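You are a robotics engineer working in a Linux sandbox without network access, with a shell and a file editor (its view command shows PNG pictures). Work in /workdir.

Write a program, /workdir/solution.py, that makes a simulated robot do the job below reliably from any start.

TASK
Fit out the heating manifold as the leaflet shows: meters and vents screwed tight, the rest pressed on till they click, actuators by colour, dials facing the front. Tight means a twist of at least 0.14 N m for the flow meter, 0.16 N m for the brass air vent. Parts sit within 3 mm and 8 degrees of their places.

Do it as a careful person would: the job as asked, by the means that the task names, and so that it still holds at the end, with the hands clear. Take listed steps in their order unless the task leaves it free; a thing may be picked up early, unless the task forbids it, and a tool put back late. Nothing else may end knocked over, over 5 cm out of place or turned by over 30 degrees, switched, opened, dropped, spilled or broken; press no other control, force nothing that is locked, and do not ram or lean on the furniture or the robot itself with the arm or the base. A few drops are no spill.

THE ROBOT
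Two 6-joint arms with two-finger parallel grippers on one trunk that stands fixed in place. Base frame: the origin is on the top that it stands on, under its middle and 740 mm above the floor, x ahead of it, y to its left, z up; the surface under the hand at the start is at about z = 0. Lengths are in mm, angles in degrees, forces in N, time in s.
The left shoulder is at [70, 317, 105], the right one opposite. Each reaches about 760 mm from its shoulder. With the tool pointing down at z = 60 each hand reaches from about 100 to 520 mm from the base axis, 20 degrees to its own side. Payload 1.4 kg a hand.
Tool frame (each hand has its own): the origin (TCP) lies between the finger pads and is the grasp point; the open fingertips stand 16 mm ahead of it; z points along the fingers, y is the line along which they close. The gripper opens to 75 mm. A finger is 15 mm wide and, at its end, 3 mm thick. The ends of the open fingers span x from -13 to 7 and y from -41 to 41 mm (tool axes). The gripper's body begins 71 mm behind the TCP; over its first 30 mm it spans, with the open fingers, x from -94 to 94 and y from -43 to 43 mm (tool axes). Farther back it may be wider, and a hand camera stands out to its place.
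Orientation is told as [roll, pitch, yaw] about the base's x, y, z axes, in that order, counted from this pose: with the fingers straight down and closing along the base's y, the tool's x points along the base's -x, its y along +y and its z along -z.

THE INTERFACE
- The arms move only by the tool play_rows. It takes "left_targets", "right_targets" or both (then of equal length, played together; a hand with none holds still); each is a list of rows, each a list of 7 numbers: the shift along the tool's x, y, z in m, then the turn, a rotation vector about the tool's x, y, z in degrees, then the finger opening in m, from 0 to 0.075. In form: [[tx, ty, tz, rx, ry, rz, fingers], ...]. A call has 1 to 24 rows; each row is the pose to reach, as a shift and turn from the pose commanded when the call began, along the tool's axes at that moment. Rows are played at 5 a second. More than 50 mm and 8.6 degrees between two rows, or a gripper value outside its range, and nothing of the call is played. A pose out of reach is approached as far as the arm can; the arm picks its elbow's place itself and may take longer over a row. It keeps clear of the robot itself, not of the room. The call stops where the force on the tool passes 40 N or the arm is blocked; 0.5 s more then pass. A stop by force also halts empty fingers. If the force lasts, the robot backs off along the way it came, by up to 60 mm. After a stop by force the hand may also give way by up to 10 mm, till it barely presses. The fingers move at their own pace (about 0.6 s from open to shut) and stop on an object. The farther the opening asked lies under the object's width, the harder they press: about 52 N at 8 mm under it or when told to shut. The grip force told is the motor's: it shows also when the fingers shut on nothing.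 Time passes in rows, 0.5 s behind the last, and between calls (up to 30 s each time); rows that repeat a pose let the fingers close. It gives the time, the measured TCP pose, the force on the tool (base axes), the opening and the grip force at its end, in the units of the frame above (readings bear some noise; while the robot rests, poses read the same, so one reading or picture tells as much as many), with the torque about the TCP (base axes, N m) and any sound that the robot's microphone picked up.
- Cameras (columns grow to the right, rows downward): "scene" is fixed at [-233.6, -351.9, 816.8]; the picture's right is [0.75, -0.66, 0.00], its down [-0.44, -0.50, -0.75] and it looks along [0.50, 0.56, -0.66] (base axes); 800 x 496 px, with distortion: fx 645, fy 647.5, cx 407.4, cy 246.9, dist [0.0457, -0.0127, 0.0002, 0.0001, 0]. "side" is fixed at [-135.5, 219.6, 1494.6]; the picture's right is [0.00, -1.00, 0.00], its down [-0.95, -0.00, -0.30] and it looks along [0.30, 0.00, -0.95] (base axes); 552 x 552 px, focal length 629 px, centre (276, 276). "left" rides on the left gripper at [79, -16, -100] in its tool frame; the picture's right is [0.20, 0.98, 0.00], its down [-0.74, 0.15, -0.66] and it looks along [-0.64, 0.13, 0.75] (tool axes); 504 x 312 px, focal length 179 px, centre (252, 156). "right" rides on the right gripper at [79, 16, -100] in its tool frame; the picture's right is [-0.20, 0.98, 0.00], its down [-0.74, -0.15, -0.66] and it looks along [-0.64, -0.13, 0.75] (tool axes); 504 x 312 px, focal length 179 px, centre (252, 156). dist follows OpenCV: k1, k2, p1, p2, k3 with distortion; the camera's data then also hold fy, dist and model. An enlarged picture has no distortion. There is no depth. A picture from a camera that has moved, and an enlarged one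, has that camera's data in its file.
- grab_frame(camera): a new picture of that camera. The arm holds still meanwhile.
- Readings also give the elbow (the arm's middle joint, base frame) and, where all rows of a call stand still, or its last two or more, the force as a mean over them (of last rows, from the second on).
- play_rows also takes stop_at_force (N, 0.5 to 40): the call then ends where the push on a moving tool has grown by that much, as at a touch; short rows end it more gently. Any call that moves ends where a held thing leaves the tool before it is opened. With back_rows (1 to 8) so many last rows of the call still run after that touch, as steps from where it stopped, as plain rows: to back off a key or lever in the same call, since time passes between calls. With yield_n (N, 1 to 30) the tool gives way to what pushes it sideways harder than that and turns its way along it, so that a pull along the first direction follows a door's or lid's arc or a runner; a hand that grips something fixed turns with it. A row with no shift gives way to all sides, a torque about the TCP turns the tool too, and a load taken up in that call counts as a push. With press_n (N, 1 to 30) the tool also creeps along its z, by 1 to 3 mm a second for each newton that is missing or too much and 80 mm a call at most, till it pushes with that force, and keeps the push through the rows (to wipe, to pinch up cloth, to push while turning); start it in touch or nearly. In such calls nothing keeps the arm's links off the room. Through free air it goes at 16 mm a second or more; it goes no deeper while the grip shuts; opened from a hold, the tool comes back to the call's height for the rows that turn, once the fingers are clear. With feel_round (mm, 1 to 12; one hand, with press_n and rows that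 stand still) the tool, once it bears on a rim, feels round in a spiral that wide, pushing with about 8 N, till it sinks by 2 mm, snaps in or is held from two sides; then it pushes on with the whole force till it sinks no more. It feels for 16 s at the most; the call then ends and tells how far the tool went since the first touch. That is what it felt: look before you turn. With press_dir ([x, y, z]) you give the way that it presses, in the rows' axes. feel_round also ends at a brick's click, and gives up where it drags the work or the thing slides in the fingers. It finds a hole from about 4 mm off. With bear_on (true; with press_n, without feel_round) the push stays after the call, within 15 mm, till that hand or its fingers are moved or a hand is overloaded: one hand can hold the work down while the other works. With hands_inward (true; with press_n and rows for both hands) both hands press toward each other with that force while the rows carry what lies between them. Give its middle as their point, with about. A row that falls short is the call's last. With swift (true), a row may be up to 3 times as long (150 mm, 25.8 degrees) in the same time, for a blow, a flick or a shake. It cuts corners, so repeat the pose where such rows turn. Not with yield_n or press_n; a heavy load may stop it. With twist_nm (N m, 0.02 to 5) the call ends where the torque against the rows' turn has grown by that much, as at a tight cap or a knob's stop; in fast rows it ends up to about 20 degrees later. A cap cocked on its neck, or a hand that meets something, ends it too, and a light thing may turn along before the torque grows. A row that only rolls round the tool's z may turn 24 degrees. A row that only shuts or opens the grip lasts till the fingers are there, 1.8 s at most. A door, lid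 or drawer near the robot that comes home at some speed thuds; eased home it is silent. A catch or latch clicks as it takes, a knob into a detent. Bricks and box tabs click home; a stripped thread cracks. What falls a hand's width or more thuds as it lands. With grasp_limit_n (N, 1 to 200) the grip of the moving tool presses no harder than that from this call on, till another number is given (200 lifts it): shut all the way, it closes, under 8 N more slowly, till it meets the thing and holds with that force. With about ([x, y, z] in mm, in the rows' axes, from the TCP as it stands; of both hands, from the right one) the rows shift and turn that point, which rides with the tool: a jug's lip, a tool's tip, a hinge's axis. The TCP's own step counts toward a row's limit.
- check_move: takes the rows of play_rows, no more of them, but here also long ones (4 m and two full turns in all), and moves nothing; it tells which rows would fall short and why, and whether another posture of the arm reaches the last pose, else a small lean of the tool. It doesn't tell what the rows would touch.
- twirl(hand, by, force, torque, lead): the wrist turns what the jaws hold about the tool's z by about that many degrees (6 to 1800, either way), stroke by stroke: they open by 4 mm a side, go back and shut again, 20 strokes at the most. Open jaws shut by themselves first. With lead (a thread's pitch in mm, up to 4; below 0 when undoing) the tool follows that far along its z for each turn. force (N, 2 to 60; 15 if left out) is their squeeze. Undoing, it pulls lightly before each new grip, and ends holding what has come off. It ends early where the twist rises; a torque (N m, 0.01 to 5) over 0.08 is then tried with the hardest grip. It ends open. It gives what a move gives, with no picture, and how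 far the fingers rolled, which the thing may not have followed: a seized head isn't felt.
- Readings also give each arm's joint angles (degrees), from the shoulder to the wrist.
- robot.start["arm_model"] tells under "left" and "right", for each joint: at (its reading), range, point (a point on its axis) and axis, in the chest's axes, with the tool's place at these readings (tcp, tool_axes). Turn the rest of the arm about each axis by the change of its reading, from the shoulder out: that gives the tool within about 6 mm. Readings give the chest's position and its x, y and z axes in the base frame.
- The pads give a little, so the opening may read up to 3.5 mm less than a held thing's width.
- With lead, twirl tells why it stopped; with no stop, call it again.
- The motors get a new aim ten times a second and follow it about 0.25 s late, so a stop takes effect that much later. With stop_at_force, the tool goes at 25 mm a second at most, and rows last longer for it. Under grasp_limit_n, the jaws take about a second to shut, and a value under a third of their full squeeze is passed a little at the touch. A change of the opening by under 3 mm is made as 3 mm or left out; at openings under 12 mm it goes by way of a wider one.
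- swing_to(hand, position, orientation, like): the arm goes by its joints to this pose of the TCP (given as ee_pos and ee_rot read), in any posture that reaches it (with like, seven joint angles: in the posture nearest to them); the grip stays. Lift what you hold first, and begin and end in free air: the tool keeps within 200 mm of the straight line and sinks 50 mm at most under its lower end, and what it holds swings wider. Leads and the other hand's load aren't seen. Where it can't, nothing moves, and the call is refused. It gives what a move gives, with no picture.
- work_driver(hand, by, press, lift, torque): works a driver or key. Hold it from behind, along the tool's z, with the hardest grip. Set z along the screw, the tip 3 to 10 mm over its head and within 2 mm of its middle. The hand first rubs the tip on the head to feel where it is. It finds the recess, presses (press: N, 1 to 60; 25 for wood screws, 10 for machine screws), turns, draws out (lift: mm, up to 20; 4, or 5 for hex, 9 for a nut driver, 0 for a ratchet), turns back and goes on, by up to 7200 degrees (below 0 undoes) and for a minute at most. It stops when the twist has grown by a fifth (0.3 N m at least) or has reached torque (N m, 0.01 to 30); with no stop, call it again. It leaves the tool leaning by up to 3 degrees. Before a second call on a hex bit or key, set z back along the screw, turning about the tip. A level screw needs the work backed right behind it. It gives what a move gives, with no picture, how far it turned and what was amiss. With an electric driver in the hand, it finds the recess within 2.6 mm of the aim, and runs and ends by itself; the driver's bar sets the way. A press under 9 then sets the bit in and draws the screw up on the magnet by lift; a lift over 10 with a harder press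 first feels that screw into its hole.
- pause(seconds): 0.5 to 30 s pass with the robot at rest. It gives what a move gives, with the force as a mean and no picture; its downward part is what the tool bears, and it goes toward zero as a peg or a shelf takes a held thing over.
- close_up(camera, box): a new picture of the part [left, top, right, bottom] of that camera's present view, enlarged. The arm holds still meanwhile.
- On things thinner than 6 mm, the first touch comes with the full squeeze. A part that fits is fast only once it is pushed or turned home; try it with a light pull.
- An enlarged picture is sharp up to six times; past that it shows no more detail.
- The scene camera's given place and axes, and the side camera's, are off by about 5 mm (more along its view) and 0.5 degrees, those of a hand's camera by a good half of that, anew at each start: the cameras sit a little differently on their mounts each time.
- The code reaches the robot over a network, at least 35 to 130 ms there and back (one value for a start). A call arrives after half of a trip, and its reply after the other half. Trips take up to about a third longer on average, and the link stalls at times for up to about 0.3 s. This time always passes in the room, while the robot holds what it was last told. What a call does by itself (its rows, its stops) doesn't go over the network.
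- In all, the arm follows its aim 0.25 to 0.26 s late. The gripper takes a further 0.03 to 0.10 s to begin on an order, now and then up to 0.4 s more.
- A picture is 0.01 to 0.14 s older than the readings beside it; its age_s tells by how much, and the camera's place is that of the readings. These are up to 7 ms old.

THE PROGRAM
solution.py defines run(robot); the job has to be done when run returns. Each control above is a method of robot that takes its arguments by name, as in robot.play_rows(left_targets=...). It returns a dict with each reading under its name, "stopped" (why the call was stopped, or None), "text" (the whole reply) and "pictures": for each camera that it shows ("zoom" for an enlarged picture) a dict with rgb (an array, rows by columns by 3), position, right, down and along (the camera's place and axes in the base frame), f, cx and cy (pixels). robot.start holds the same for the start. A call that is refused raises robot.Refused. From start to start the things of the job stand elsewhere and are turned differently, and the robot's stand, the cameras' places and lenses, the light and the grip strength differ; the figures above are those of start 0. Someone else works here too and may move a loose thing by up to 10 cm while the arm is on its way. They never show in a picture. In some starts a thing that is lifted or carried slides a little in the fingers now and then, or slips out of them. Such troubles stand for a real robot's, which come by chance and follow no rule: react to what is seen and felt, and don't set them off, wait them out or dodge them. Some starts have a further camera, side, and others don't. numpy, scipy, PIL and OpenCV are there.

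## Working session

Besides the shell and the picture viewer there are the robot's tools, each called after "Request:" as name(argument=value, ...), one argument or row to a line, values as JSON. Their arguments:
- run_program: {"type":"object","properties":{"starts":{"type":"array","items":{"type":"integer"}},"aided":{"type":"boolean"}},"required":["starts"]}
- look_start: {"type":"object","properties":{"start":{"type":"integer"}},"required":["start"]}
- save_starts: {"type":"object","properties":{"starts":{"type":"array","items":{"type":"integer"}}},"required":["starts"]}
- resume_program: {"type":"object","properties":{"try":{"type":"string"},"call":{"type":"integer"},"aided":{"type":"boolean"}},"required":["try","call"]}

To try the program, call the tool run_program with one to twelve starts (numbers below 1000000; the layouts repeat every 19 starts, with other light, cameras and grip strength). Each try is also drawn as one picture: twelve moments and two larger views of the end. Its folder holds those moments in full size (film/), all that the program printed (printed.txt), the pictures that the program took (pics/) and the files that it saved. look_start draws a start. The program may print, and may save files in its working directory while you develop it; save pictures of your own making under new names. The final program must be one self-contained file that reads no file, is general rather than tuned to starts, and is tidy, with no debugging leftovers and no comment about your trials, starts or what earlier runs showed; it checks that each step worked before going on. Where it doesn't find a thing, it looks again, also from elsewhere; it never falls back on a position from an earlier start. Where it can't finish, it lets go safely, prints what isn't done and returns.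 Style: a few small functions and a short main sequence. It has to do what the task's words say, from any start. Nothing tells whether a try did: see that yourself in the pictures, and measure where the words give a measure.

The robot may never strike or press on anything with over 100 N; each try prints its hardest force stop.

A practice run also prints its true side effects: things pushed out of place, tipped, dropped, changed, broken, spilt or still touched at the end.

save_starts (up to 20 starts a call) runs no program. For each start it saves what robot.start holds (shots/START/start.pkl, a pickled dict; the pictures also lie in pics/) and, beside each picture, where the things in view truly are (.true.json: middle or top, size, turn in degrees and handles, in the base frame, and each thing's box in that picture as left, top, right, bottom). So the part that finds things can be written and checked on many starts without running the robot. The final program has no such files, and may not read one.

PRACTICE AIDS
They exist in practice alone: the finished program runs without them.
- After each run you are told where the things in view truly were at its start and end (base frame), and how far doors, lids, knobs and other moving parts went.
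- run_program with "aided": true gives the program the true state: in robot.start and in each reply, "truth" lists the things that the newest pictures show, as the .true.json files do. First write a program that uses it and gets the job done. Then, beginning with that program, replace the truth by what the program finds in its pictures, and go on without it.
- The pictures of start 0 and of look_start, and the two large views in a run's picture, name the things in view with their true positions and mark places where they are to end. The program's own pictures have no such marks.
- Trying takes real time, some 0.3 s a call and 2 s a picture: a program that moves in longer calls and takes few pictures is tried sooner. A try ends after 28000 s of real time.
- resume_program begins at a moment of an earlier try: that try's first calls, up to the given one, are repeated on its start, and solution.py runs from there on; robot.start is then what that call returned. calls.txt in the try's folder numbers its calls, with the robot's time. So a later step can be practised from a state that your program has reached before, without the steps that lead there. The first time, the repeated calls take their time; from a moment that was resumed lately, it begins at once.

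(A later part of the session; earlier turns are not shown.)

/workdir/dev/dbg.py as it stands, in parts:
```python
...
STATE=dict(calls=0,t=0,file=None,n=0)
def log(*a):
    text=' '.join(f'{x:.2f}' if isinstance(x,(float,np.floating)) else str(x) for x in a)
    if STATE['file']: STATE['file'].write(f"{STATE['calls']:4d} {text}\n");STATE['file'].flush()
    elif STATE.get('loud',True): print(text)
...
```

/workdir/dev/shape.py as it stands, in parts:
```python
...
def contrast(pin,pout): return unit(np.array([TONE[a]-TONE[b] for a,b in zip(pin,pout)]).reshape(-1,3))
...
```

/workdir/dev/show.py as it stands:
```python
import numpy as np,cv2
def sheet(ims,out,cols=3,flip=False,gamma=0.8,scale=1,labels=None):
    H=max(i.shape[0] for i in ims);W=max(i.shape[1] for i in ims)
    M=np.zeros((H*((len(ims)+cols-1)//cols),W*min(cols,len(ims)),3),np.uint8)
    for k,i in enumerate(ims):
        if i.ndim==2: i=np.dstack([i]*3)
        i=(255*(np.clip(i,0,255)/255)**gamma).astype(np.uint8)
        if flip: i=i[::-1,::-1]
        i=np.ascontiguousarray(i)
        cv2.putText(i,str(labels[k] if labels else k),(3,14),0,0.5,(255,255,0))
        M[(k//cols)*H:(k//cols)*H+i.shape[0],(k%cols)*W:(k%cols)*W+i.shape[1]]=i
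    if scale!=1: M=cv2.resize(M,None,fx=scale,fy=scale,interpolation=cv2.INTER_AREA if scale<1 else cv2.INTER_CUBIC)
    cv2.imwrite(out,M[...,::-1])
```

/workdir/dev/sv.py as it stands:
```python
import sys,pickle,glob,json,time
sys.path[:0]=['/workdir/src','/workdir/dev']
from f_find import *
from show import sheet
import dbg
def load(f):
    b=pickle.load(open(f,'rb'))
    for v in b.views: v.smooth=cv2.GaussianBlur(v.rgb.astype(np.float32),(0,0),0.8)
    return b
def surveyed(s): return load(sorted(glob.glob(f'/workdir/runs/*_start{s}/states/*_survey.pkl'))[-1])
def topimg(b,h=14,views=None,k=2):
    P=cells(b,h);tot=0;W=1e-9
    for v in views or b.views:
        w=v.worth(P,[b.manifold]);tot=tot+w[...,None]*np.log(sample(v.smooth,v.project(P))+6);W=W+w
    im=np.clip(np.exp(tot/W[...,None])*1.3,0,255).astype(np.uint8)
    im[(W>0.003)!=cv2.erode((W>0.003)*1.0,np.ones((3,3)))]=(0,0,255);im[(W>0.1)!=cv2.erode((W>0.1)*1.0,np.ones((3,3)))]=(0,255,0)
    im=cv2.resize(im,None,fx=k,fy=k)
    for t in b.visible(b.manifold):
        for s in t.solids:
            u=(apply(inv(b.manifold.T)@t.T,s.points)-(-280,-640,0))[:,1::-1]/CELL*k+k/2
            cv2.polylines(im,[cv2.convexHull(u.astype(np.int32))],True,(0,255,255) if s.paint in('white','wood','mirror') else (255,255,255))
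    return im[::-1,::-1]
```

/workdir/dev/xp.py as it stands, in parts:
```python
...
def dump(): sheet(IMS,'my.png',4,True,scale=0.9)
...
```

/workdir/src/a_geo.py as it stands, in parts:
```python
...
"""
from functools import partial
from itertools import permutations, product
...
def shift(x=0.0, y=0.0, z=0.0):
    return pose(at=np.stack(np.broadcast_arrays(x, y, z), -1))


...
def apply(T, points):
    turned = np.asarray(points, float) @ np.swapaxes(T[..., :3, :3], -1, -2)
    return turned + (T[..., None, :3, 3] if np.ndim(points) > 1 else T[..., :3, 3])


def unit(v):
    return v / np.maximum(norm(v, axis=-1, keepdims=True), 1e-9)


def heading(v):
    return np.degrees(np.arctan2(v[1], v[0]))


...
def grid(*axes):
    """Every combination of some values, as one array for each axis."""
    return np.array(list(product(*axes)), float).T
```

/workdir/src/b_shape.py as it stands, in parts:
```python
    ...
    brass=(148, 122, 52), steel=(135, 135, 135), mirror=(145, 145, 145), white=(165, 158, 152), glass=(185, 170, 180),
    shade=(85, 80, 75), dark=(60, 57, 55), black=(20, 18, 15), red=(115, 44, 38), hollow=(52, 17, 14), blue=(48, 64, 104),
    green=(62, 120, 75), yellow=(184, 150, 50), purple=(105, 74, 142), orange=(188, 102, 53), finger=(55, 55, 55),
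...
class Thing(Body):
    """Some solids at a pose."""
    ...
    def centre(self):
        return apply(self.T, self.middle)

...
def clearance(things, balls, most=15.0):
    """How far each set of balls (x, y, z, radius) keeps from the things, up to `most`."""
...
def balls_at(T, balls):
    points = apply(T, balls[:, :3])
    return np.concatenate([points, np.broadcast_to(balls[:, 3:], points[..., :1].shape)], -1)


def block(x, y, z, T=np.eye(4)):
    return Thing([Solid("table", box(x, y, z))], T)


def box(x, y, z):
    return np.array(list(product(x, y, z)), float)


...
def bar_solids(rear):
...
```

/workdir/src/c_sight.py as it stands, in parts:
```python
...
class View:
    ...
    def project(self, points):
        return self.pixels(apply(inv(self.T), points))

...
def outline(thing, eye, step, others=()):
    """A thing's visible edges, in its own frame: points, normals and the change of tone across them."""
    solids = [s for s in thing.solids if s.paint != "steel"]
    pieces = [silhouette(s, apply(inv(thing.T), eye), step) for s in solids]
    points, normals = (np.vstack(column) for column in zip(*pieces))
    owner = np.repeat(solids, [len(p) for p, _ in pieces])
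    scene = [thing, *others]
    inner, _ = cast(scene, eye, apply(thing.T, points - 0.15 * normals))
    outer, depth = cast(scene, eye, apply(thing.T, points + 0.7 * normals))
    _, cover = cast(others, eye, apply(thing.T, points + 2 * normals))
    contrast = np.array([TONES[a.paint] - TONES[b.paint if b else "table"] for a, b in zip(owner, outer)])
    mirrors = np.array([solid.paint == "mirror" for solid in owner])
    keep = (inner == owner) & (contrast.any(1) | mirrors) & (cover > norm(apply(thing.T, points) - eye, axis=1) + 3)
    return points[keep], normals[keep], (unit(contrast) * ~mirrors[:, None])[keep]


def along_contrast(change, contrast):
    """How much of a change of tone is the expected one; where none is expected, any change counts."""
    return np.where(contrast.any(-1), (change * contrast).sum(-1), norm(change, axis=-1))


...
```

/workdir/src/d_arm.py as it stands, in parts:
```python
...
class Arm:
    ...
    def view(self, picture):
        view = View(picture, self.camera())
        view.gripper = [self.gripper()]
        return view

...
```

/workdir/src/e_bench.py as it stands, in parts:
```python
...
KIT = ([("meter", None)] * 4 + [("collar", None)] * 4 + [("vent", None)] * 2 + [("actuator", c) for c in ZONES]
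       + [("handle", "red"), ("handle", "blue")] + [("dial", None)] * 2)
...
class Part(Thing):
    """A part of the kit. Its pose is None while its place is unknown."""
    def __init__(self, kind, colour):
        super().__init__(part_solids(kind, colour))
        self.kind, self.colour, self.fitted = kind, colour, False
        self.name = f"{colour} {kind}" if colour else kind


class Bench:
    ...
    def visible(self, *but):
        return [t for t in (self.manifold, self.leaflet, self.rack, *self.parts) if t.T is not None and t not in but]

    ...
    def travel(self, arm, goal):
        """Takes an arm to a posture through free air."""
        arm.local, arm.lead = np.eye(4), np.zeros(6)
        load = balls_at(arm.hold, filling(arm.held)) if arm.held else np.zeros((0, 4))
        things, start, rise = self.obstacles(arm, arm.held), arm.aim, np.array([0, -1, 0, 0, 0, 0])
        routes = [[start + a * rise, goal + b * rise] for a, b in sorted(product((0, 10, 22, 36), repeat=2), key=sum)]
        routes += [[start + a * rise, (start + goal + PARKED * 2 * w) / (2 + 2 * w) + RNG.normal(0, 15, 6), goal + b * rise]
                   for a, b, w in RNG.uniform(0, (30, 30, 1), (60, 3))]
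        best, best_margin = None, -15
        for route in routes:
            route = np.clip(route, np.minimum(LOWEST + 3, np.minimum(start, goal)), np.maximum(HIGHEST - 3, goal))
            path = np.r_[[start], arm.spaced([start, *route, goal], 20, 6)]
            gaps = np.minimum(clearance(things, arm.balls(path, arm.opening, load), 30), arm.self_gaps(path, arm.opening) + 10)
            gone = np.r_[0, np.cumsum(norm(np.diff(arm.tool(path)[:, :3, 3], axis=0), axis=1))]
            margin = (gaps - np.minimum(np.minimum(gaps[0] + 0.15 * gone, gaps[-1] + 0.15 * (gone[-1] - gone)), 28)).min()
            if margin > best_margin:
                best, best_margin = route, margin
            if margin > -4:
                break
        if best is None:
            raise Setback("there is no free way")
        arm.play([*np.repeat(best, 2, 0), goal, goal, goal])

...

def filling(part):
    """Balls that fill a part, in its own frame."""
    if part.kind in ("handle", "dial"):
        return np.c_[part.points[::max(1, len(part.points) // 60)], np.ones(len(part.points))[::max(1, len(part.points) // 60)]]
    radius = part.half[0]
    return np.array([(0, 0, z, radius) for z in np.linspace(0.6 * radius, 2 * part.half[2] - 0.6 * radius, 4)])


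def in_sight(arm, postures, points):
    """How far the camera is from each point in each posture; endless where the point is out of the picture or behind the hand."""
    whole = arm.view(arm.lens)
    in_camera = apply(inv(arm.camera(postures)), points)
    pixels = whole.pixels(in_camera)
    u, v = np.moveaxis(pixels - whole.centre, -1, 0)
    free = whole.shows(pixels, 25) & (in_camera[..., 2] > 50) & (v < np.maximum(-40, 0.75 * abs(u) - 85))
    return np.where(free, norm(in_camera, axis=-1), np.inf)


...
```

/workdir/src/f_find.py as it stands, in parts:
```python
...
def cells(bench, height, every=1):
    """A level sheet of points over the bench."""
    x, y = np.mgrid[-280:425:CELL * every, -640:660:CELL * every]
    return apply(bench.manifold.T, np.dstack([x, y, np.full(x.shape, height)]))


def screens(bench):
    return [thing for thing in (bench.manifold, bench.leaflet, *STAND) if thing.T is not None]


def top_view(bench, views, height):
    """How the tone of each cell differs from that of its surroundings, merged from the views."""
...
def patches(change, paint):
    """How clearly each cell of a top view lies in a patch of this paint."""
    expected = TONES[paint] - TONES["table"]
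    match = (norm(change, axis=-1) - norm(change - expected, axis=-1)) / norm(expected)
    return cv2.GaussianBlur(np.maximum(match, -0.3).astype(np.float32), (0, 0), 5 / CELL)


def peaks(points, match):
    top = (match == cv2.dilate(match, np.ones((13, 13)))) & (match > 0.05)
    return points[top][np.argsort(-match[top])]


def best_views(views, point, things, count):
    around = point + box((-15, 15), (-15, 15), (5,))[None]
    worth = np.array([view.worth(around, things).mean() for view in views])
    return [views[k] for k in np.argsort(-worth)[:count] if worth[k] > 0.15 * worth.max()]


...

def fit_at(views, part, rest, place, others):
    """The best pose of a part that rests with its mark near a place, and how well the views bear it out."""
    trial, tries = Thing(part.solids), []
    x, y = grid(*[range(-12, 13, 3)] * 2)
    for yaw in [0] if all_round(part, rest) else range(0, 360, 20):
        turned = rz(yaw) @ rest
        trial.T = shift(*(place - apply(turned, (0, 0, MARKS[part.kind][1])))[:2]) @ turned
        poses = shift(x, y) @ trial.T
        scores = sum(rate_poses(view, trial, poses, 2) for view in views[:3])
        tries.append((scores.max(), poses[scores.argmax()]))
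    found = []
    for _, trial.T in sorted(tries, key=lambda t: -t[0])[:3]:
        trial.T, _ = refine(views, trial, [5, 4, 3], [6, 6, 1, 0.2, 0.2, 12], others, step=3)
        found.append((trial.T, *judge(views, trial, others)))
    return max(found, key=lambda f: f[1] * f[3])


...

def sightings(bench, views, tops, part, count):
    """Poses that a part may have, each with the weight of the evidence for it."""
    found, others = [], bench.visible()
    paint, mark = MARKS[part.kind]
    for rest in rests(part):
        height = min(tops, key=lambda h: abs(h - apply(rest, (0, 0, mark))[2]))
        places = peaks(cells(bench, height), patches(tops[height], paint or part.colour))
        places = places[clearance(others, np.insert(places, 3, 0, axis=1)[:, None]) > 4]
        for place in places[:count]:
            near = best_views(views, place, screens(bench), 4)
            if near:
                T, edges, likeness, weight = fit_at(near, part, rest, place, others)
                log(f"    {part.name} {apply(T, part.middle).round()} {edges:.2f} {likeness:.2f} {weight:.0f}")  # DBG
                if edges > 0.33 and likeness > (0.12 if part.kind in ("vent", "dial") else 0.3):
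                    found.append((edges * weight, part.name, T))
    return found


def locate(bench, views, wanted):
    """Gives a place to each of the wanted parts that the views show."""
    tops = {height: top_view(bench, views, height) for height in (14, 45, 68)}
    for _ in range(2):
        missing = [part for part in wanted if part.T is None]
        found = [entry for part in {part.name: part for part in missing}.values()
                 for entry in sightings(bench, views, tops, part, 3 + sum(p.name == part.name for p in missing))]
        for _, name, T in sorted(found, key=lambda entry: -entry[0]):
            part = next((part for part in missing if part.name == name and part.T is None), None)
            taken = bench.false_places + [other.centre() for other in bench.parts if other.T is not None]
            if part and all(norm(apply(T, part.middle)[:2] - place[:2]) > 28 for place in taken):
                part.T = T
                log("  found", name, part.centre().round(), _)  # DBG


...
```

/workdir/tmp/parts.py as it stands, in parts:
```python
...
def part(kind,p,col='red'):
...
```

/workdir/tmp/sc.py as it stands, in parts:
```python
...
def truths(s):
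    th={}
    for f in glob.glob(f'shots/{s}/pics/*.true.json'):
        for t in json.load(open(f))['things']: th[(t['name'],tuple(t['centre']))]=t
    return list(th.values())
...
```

View /workdir/tmp/a.png

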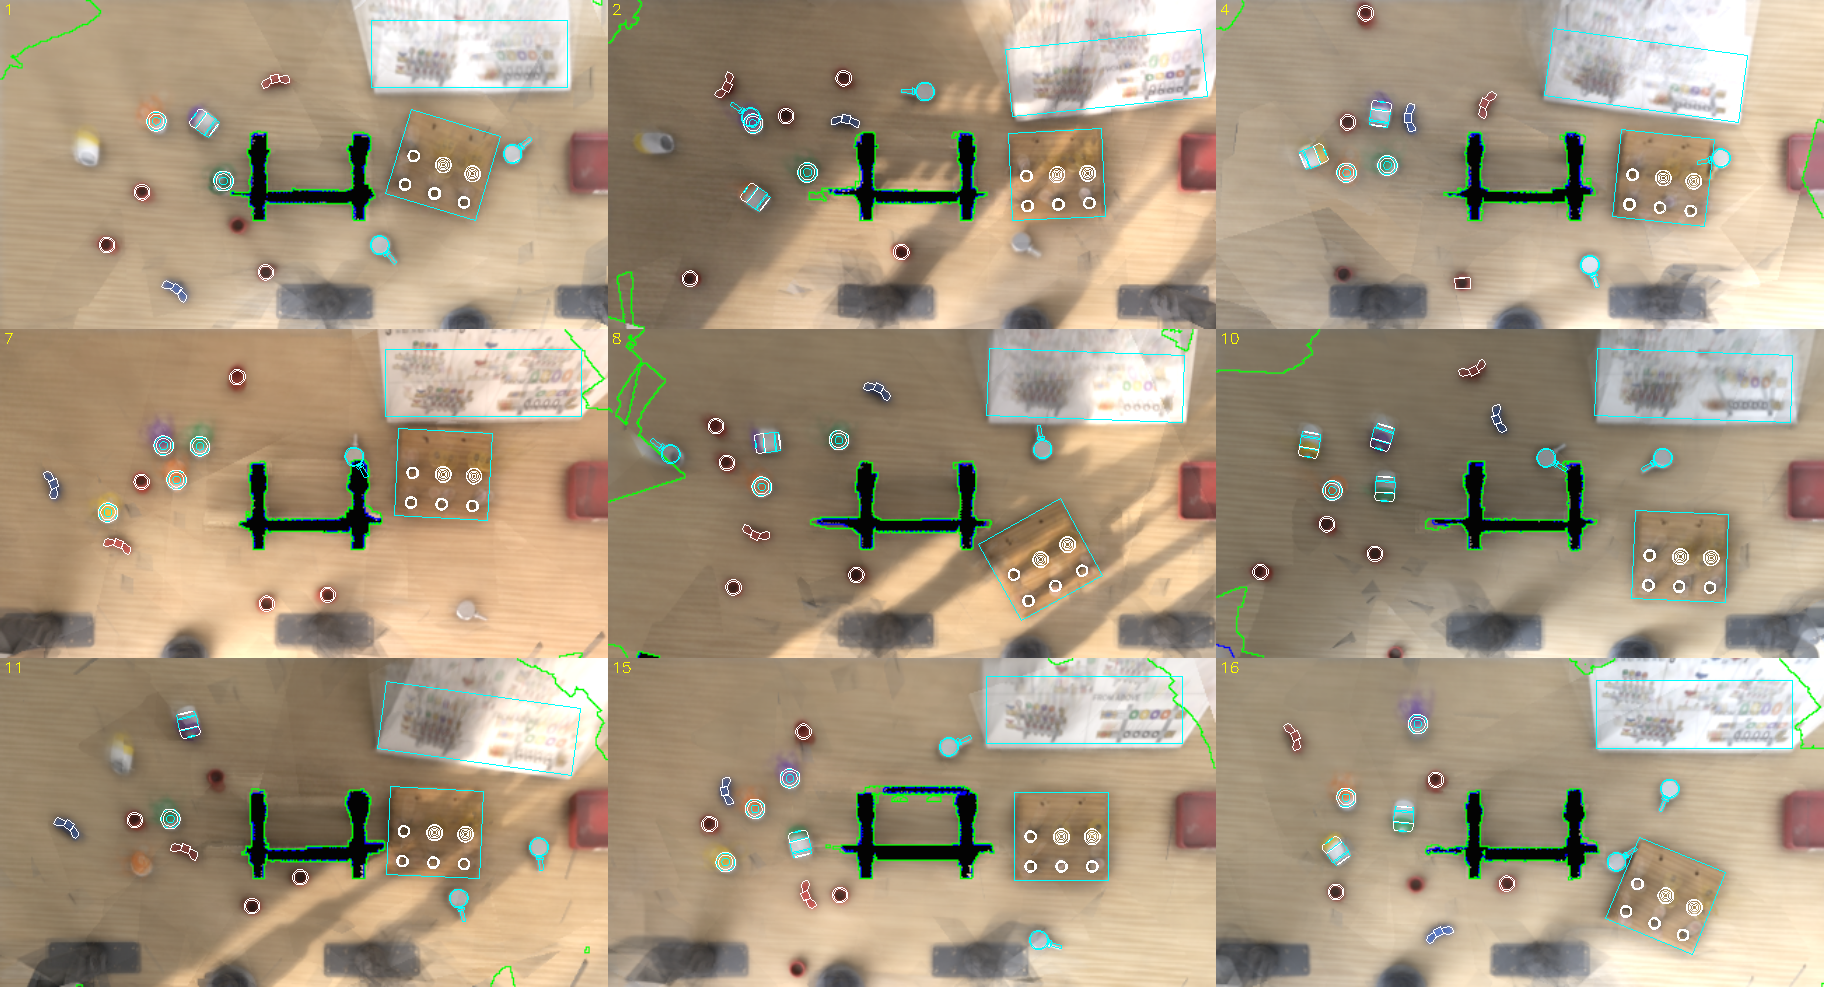

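```bash
cd /workdir && cat > tmp/f4.py <<'E'
import sys;sys.path.insert(0,'dev')
from sv import *
def crop(v,p,r=45,size=110):
    u=v.project(p);s=r*v.f/norm(p-v.T[:3,3]);s=s*norm(p-v.T[:3,3])/apply(inv(v.T),p)[2]
    return cv2.warpAffine(v.rgb,np.array([[size/2/s,0,size/2-(u[0]-.5)*size/2/s],[0,size/2/s,size/2-(u[1]-.5)*size/2/s]]),(size,size),flags=cv2.INTER_CUBIC)
cases=[(1,'yellow actuator',(384,804,21)),(1,'collar',(226,485,11)),(2,'yellow actuator',(400,788,21)),(8,'yellow actuator',(435,766,21)),(11,'yellow actuator',(490,231,21)),(11,'collar',(450,32,11)),(11,'orange actuator',(262,193,26)),(16,'collar',(223,-33,11)),(15,'collar',(43,90,11)),(4,'collar',(103,119,11))]
ims=[];lab=[]
for s,n,p in cases:
    b=surveyed(s);L=[l.strip() for l in open(glob.glob(f'runs/03[45]_start{s}/log.txt')[0]) if '    '+n+' [' in l]
    near=[l for l in L if norm(np.array(l[l.index('[')+1:l.index(']')].split(),float)[:2]-p[:2])<45]
    print(s,n,list(dict.fromkeys(l[l.index('['):] for l in near)))
    vs=best_views(b.views,np.array(p,float),screens(b),8)
    for k in range(8): ims.append(crop(vs[k],np.array(p,float)) if k<len(vs) else np.zeros((110,110,3),np.uint8));lab.append(s)
sheet(ims,'tmp/a.png',16,labels=lab)
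E
python tmp/f4.py
```

```text
1 yellow actuator ['[370. 813.  26.] 0.21 -0.34 -456']
1 collar ['[214. 495.  11.] 0.83 0.21 231', '[215. 496.  16.] 0.57 0.22 164']
2 yellow actuator ['[410. 815.  26.] 0.17 -0.35 -346', '[407. 796.  21.] 0.32 0.51 362']
8 yellow actuator []
11 yellow actuator ['[500. 236.  26.] 0.16 -0.32 -394']
11 collar ['[432.  43.  11.] 0.82 0.13 83', '[429.  40.  16.] 0.58 0.15 67']
11 orange actuator ['[241. 201.  26.] 0.29 0.57 251', '[238. 202.  21.] 0.19 -0.16 -164', '[248. 221.  26.] 0.05 -0.62 -565', '[248. 221.  26.] 0.05 -0.62 -566']
16 collar ['[221. -34.  10.] 0.80 0.20 184', '[221. -36.  16.] 0.52 0.23 141']
15 collar ['[40. 80. 10.] 0.83 0.28 302', '[41. 78. 16.] 0.61 0.30 207']
4 collar ['[122. 101.  10.] 0.88 0.29 296', '[121. 100.  16.] 0.63 0.31 223']
```

View /workdir/tmp/a.png

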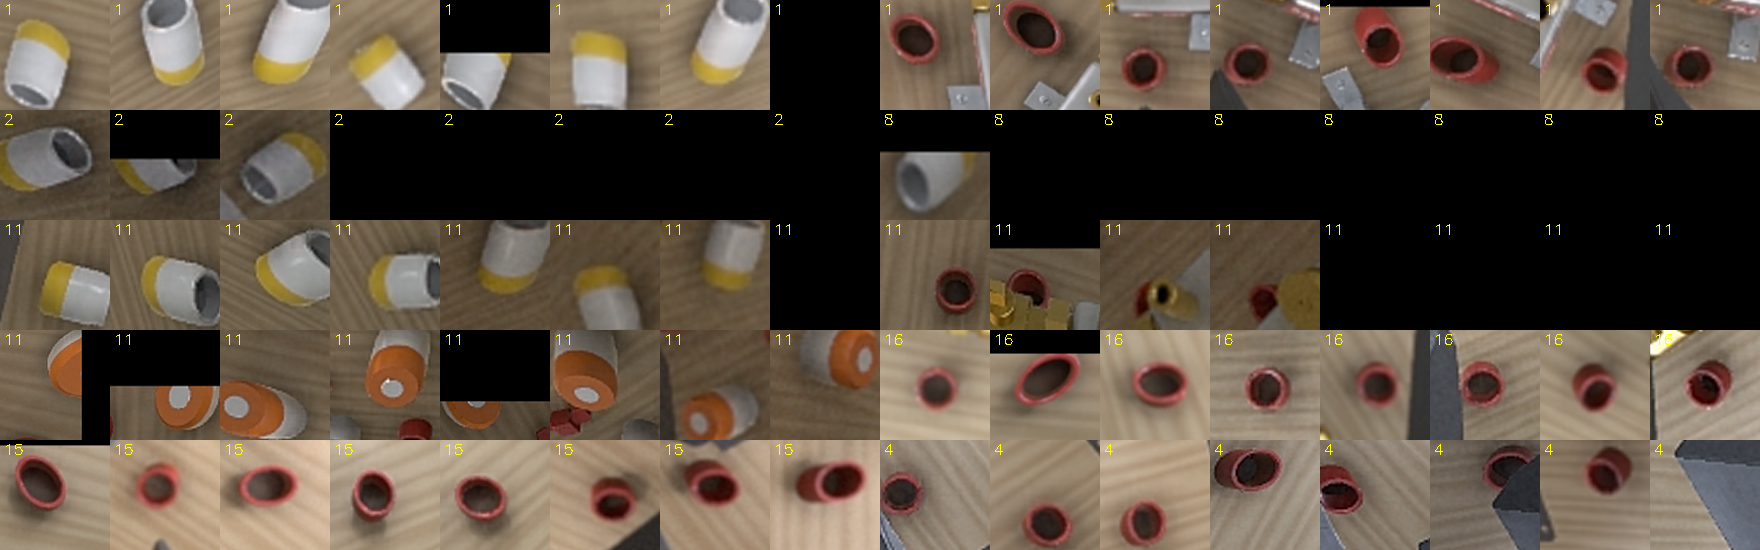

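```bash
cd /workdir && python - <<'E'
p='src/b_shape.py';s=open(p).read()
s=s.replace("hollow=(52, 17, 14)","hollow=(50, 23, 18)")
s=s.replace('''def block(''','''def filling(solids):
    """Balls that fill some solids."""
    balls = []
    for solid in solids:
        radius = solid.half.min()
        if radius > 2:
            points = solid.points[::4 if len(solid.points) > 30 else 1]
            balls.append(np.insert(solid.middle + (points - solid.middle) * (1 - radius / solid.half), 3, radius, axis=1))
    return np.unique(np.vstack(balls).round(1), axis=0)


def block(''')
open(p,'w').write(s)
p='src/e_bench.py';s=open(p).read()
a=s.index('def filling');b=s.index('def in_sight');s=s[:a]+s[b:]
s=s.replace("filling(arm.held)","arm.held.balls").replace("self.kind, self.colour, self.fitted = kind, colour, False","self.kind, self.colour, self.fitted, self.balls = kind, colour, False, filling(self.solids)")
open(p,'w').write(s)
p='src/c_sight.py';s=open(p).read()
s=s.replace("(unit(contrast) * ~mirrors[:, None])[keep]","(unit(contrast) * np.where(mirrors, 0.4, 1)[:, None])[keep]")
s=s.replace('''; where none is expected, any change counts."""
    return np.where(contrast.any(-1), (change * contrast).sum(-1), norm(change, axis=-1))''','''; as far as that is unsure, any change counts."""
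    return (change * contrast).sum(-1) + (1 - norm(contrast, axis=-1)) * norm(change, axis=-1)''')
open(p,'w').write(s)
p='src/f_find.py';s=open(p).read()
s=s.replace("np.mgrid[-280:425","np.mgrid[-340:425")
s=s.replace('''    around = point + box((-15, 15), (-15, 15), (5,))[None]
    worth = np.array([view.worth(around, things).mean() for view in views])
    return [views[k] for k in np.argsort(-worth)[:count] if worth[k] > 0.15 * worth.max()]''','''    around = point + box((-28, 0, 28), (-28, 0, 28), (5,))[None]
    worth = np.array([view.worth(around, things)[0] for view in views])
    worth = np.minimum(worth.max(1), 0.6) * (worth > 0).mean(1) ** 5
    return [views[k] for k in np.argsort(-worth)[:count] if worth[k] > 0.15 * worth.max()]''')
s=s.replace('''    x, y = grid(*[range(-12, 13, 3)] * 2)
''','''    x, y = grid(*[range(-15, 16, 3)] * 2)
''').replace('''        tries.append((scores.max(), poses[scores.argmax()]))
    found = []''','''        if has_room(part, poses[scores.argmax()], others):
            tries.append((scores.max(), poses[scores.argmax()]))
    found = [(None, 0, 0, 0)]''')
s=s.replace('''def fit_at(''','''def has_room(part, T, others):
    return clearance(others, balls_at(shift(z=10 * (T[2, 3] > 15 and T[2, 2] > 0.9)) @ T, part.balls)[None])[0] > -7


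def fit_at(''')
s=s.replace('''        height = min(tops, key=lambda h: abs(h - apply(rest, (0, 0, mark))[2]))
        places = peaks(cells(bench, height), patches(tops[height], paint or part.colour))
''','''        height = 15 * round((apply(rest, (0, 0, mark))[2] + 4) / 15)
        places = peaks(cells(bench, height), patches(top(height), paint or part.colour))
''').replace("def sightings(bench, views, tops,","def sightings(bench, views, top,").replace("sightings(bench, views, tops, part, 3","sightings(bench, views, top, part, 3")
s=s.replace("    tops = {height: top_view(bench, views, height) for height in (14, 45, 68)}\n","    top = cache(partial(top_view, bench, views))\n")
s=s.replace('''                log(f"    {part.name} {apply(T, part.middle).round()}''','''                log(f"    {part.name} {place.round()}''')
s=s.replace('''if edges > 0.33 and likeness > (0.12 if part.kind in ("vent", "dial") else 0.3):''','''if edges > 0.3 and edges * likeness > (0.05 if part.kind == "vent" else 0.12):''')
s=s.replace('''            taken = bench.false_places + [other.centre() for other in bench.parts if other.T is not None]
            if part and all(norm(apply(T, part.middle)[:2] - place[:2]) > 28 for place in taken):
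''','''            doubted = part and any(norm(apply(T, part.middle) - place) < 20 for place in bench.false_places)
            if part and not doubted and has_room(part, T, bench.visible()):
''')
open(p,'w').write(s)
p='src/a_geo.py';s=open(p).read()
s=s.replace("import partial","import cache, partial");open(p,'w').write(s)
E
sed -i 's/(-280,-640,0)/(-340,-640,0)/' dev/sv.py
cat > tmp/f5.py <<'E'
import sys;sys.path[:0]=['dev','tmp']
from sv import *
from sc import truths
from multiprocessing import Pool
dbg.STATE['loud']=False
def one(s):
    b=surveyed(s);old=b.parts;b.parts=[Part(*e) for e in KIT];b.manifold=Thing(bar_solids(0)+bar_solids(1),b.manifold.T)
    for p,o in zip(b.parts,old):
        if p.kind in('meter','vent'): p.T=o.T
    t0=time.time();locate(b,b.views,b.parts);msg=[f'{p.name} missing' for p in b.parts if p.T is None]
    T=truths(s%19);same=lambda p,t:p.kind in t['name'] and (p.colour or '') in t['name']
    A=np.array([p.centre() for p in b.parts if p.T is not None and p.kind in('meter','vent','collar','actuator')]);pairs=[]
    for p in b.parts:
        c=[t for t in T if p.T is not None and same(p,t)]
        if c:
            t=min(c,key=lambda t:norm(t['centre']-p.centre()))
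            if norm(t['centre']-p.centre())<45: pairs.append((p,t))
            elif len(c)==sum(q.name==p.name for q in b.parts): msg.append(f'{p.name} false')
    X=np.array([p.centre()[:2] for p,t in pairs]);Y=np.array([t['centre'][:2] for p,t in pairs]);m=cv2.estimateAffinePartial2D(X,Y,method=cv2.LMEDS)[0];E=norm(X@m[:,:2].T+m[:,2]-Y,axis=1)
    for (p,t),e in zip(pairs,E):
        if e>6: msg.append(f'{p.name} off {e:.0f}')
        if (t['tilt']>45)!=(abs(p.T[2,2])<0.7): msg.append(f'{p.name} rest')
        elif t['tilt']>45: msg.append(f"{p.kind[0]}{(heading(p.T[:3,2])-t['yaw']+180)%360-180:.0f}")
    pickle.dump(b.parts,open(f'tmp/parts{s}.pkl','wb'))
    return s,round(time.time()-t0),msg,topimg(b,k=1.3)
if __name__=='__main__':
    L=[int(a) for a in sys.argv[1:]] or [1,2,3,4,7,8,10,11,12,13,14,15,16,17,18]
    R=Pool(2).map(one,L,1)
    for r in R: print(*r[:3])
    sheet([r[3] for r in R],'tmp/a.png',3,labels=L)
E
OMP_NUM_THREADS=1 OPENBLAS_NUM_THREADS=1 python tmp/f5.py
```

```text
1 16 ['a-1', 'a1', 'h-91', 'h-90']
2 17 ['a2', 'a-1', 'h-89', 'h-91']
3 18 ['a-2', 'h-89', 'h-92']
4 16 ['a1', 'a-0', 'h-91', 'h-92', 'd-90']
7 19 ['dial missing', 'h-90', 'h-88']
8 14 ['yellow actuator missing', 'a1', 'h-90', 'h-90']
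10 14 ['a-1', 'a1', 'a-0', 'h-91', 'h-90']
11 17 ['a-2', 'a1', 'h-89', 'h-89']
12 17 ['a3', 'a1', 'h-89', 'h-90']
13 16 ['a-1', 'a1', 'h-90', 'h-92', 'd-93']
14 18 ['a1', 'a-2', 'h-90', 'h-88']
15 16 ['a-0', 'h-91', 'h-90']
16 16 ['a-0', 'a-1', 'h-90', 'h-90']
17 13 ['a1', 'a-2', 'h-89', 'h-90']
18 12 ['a-0', 'h-90', 'h-90']
```

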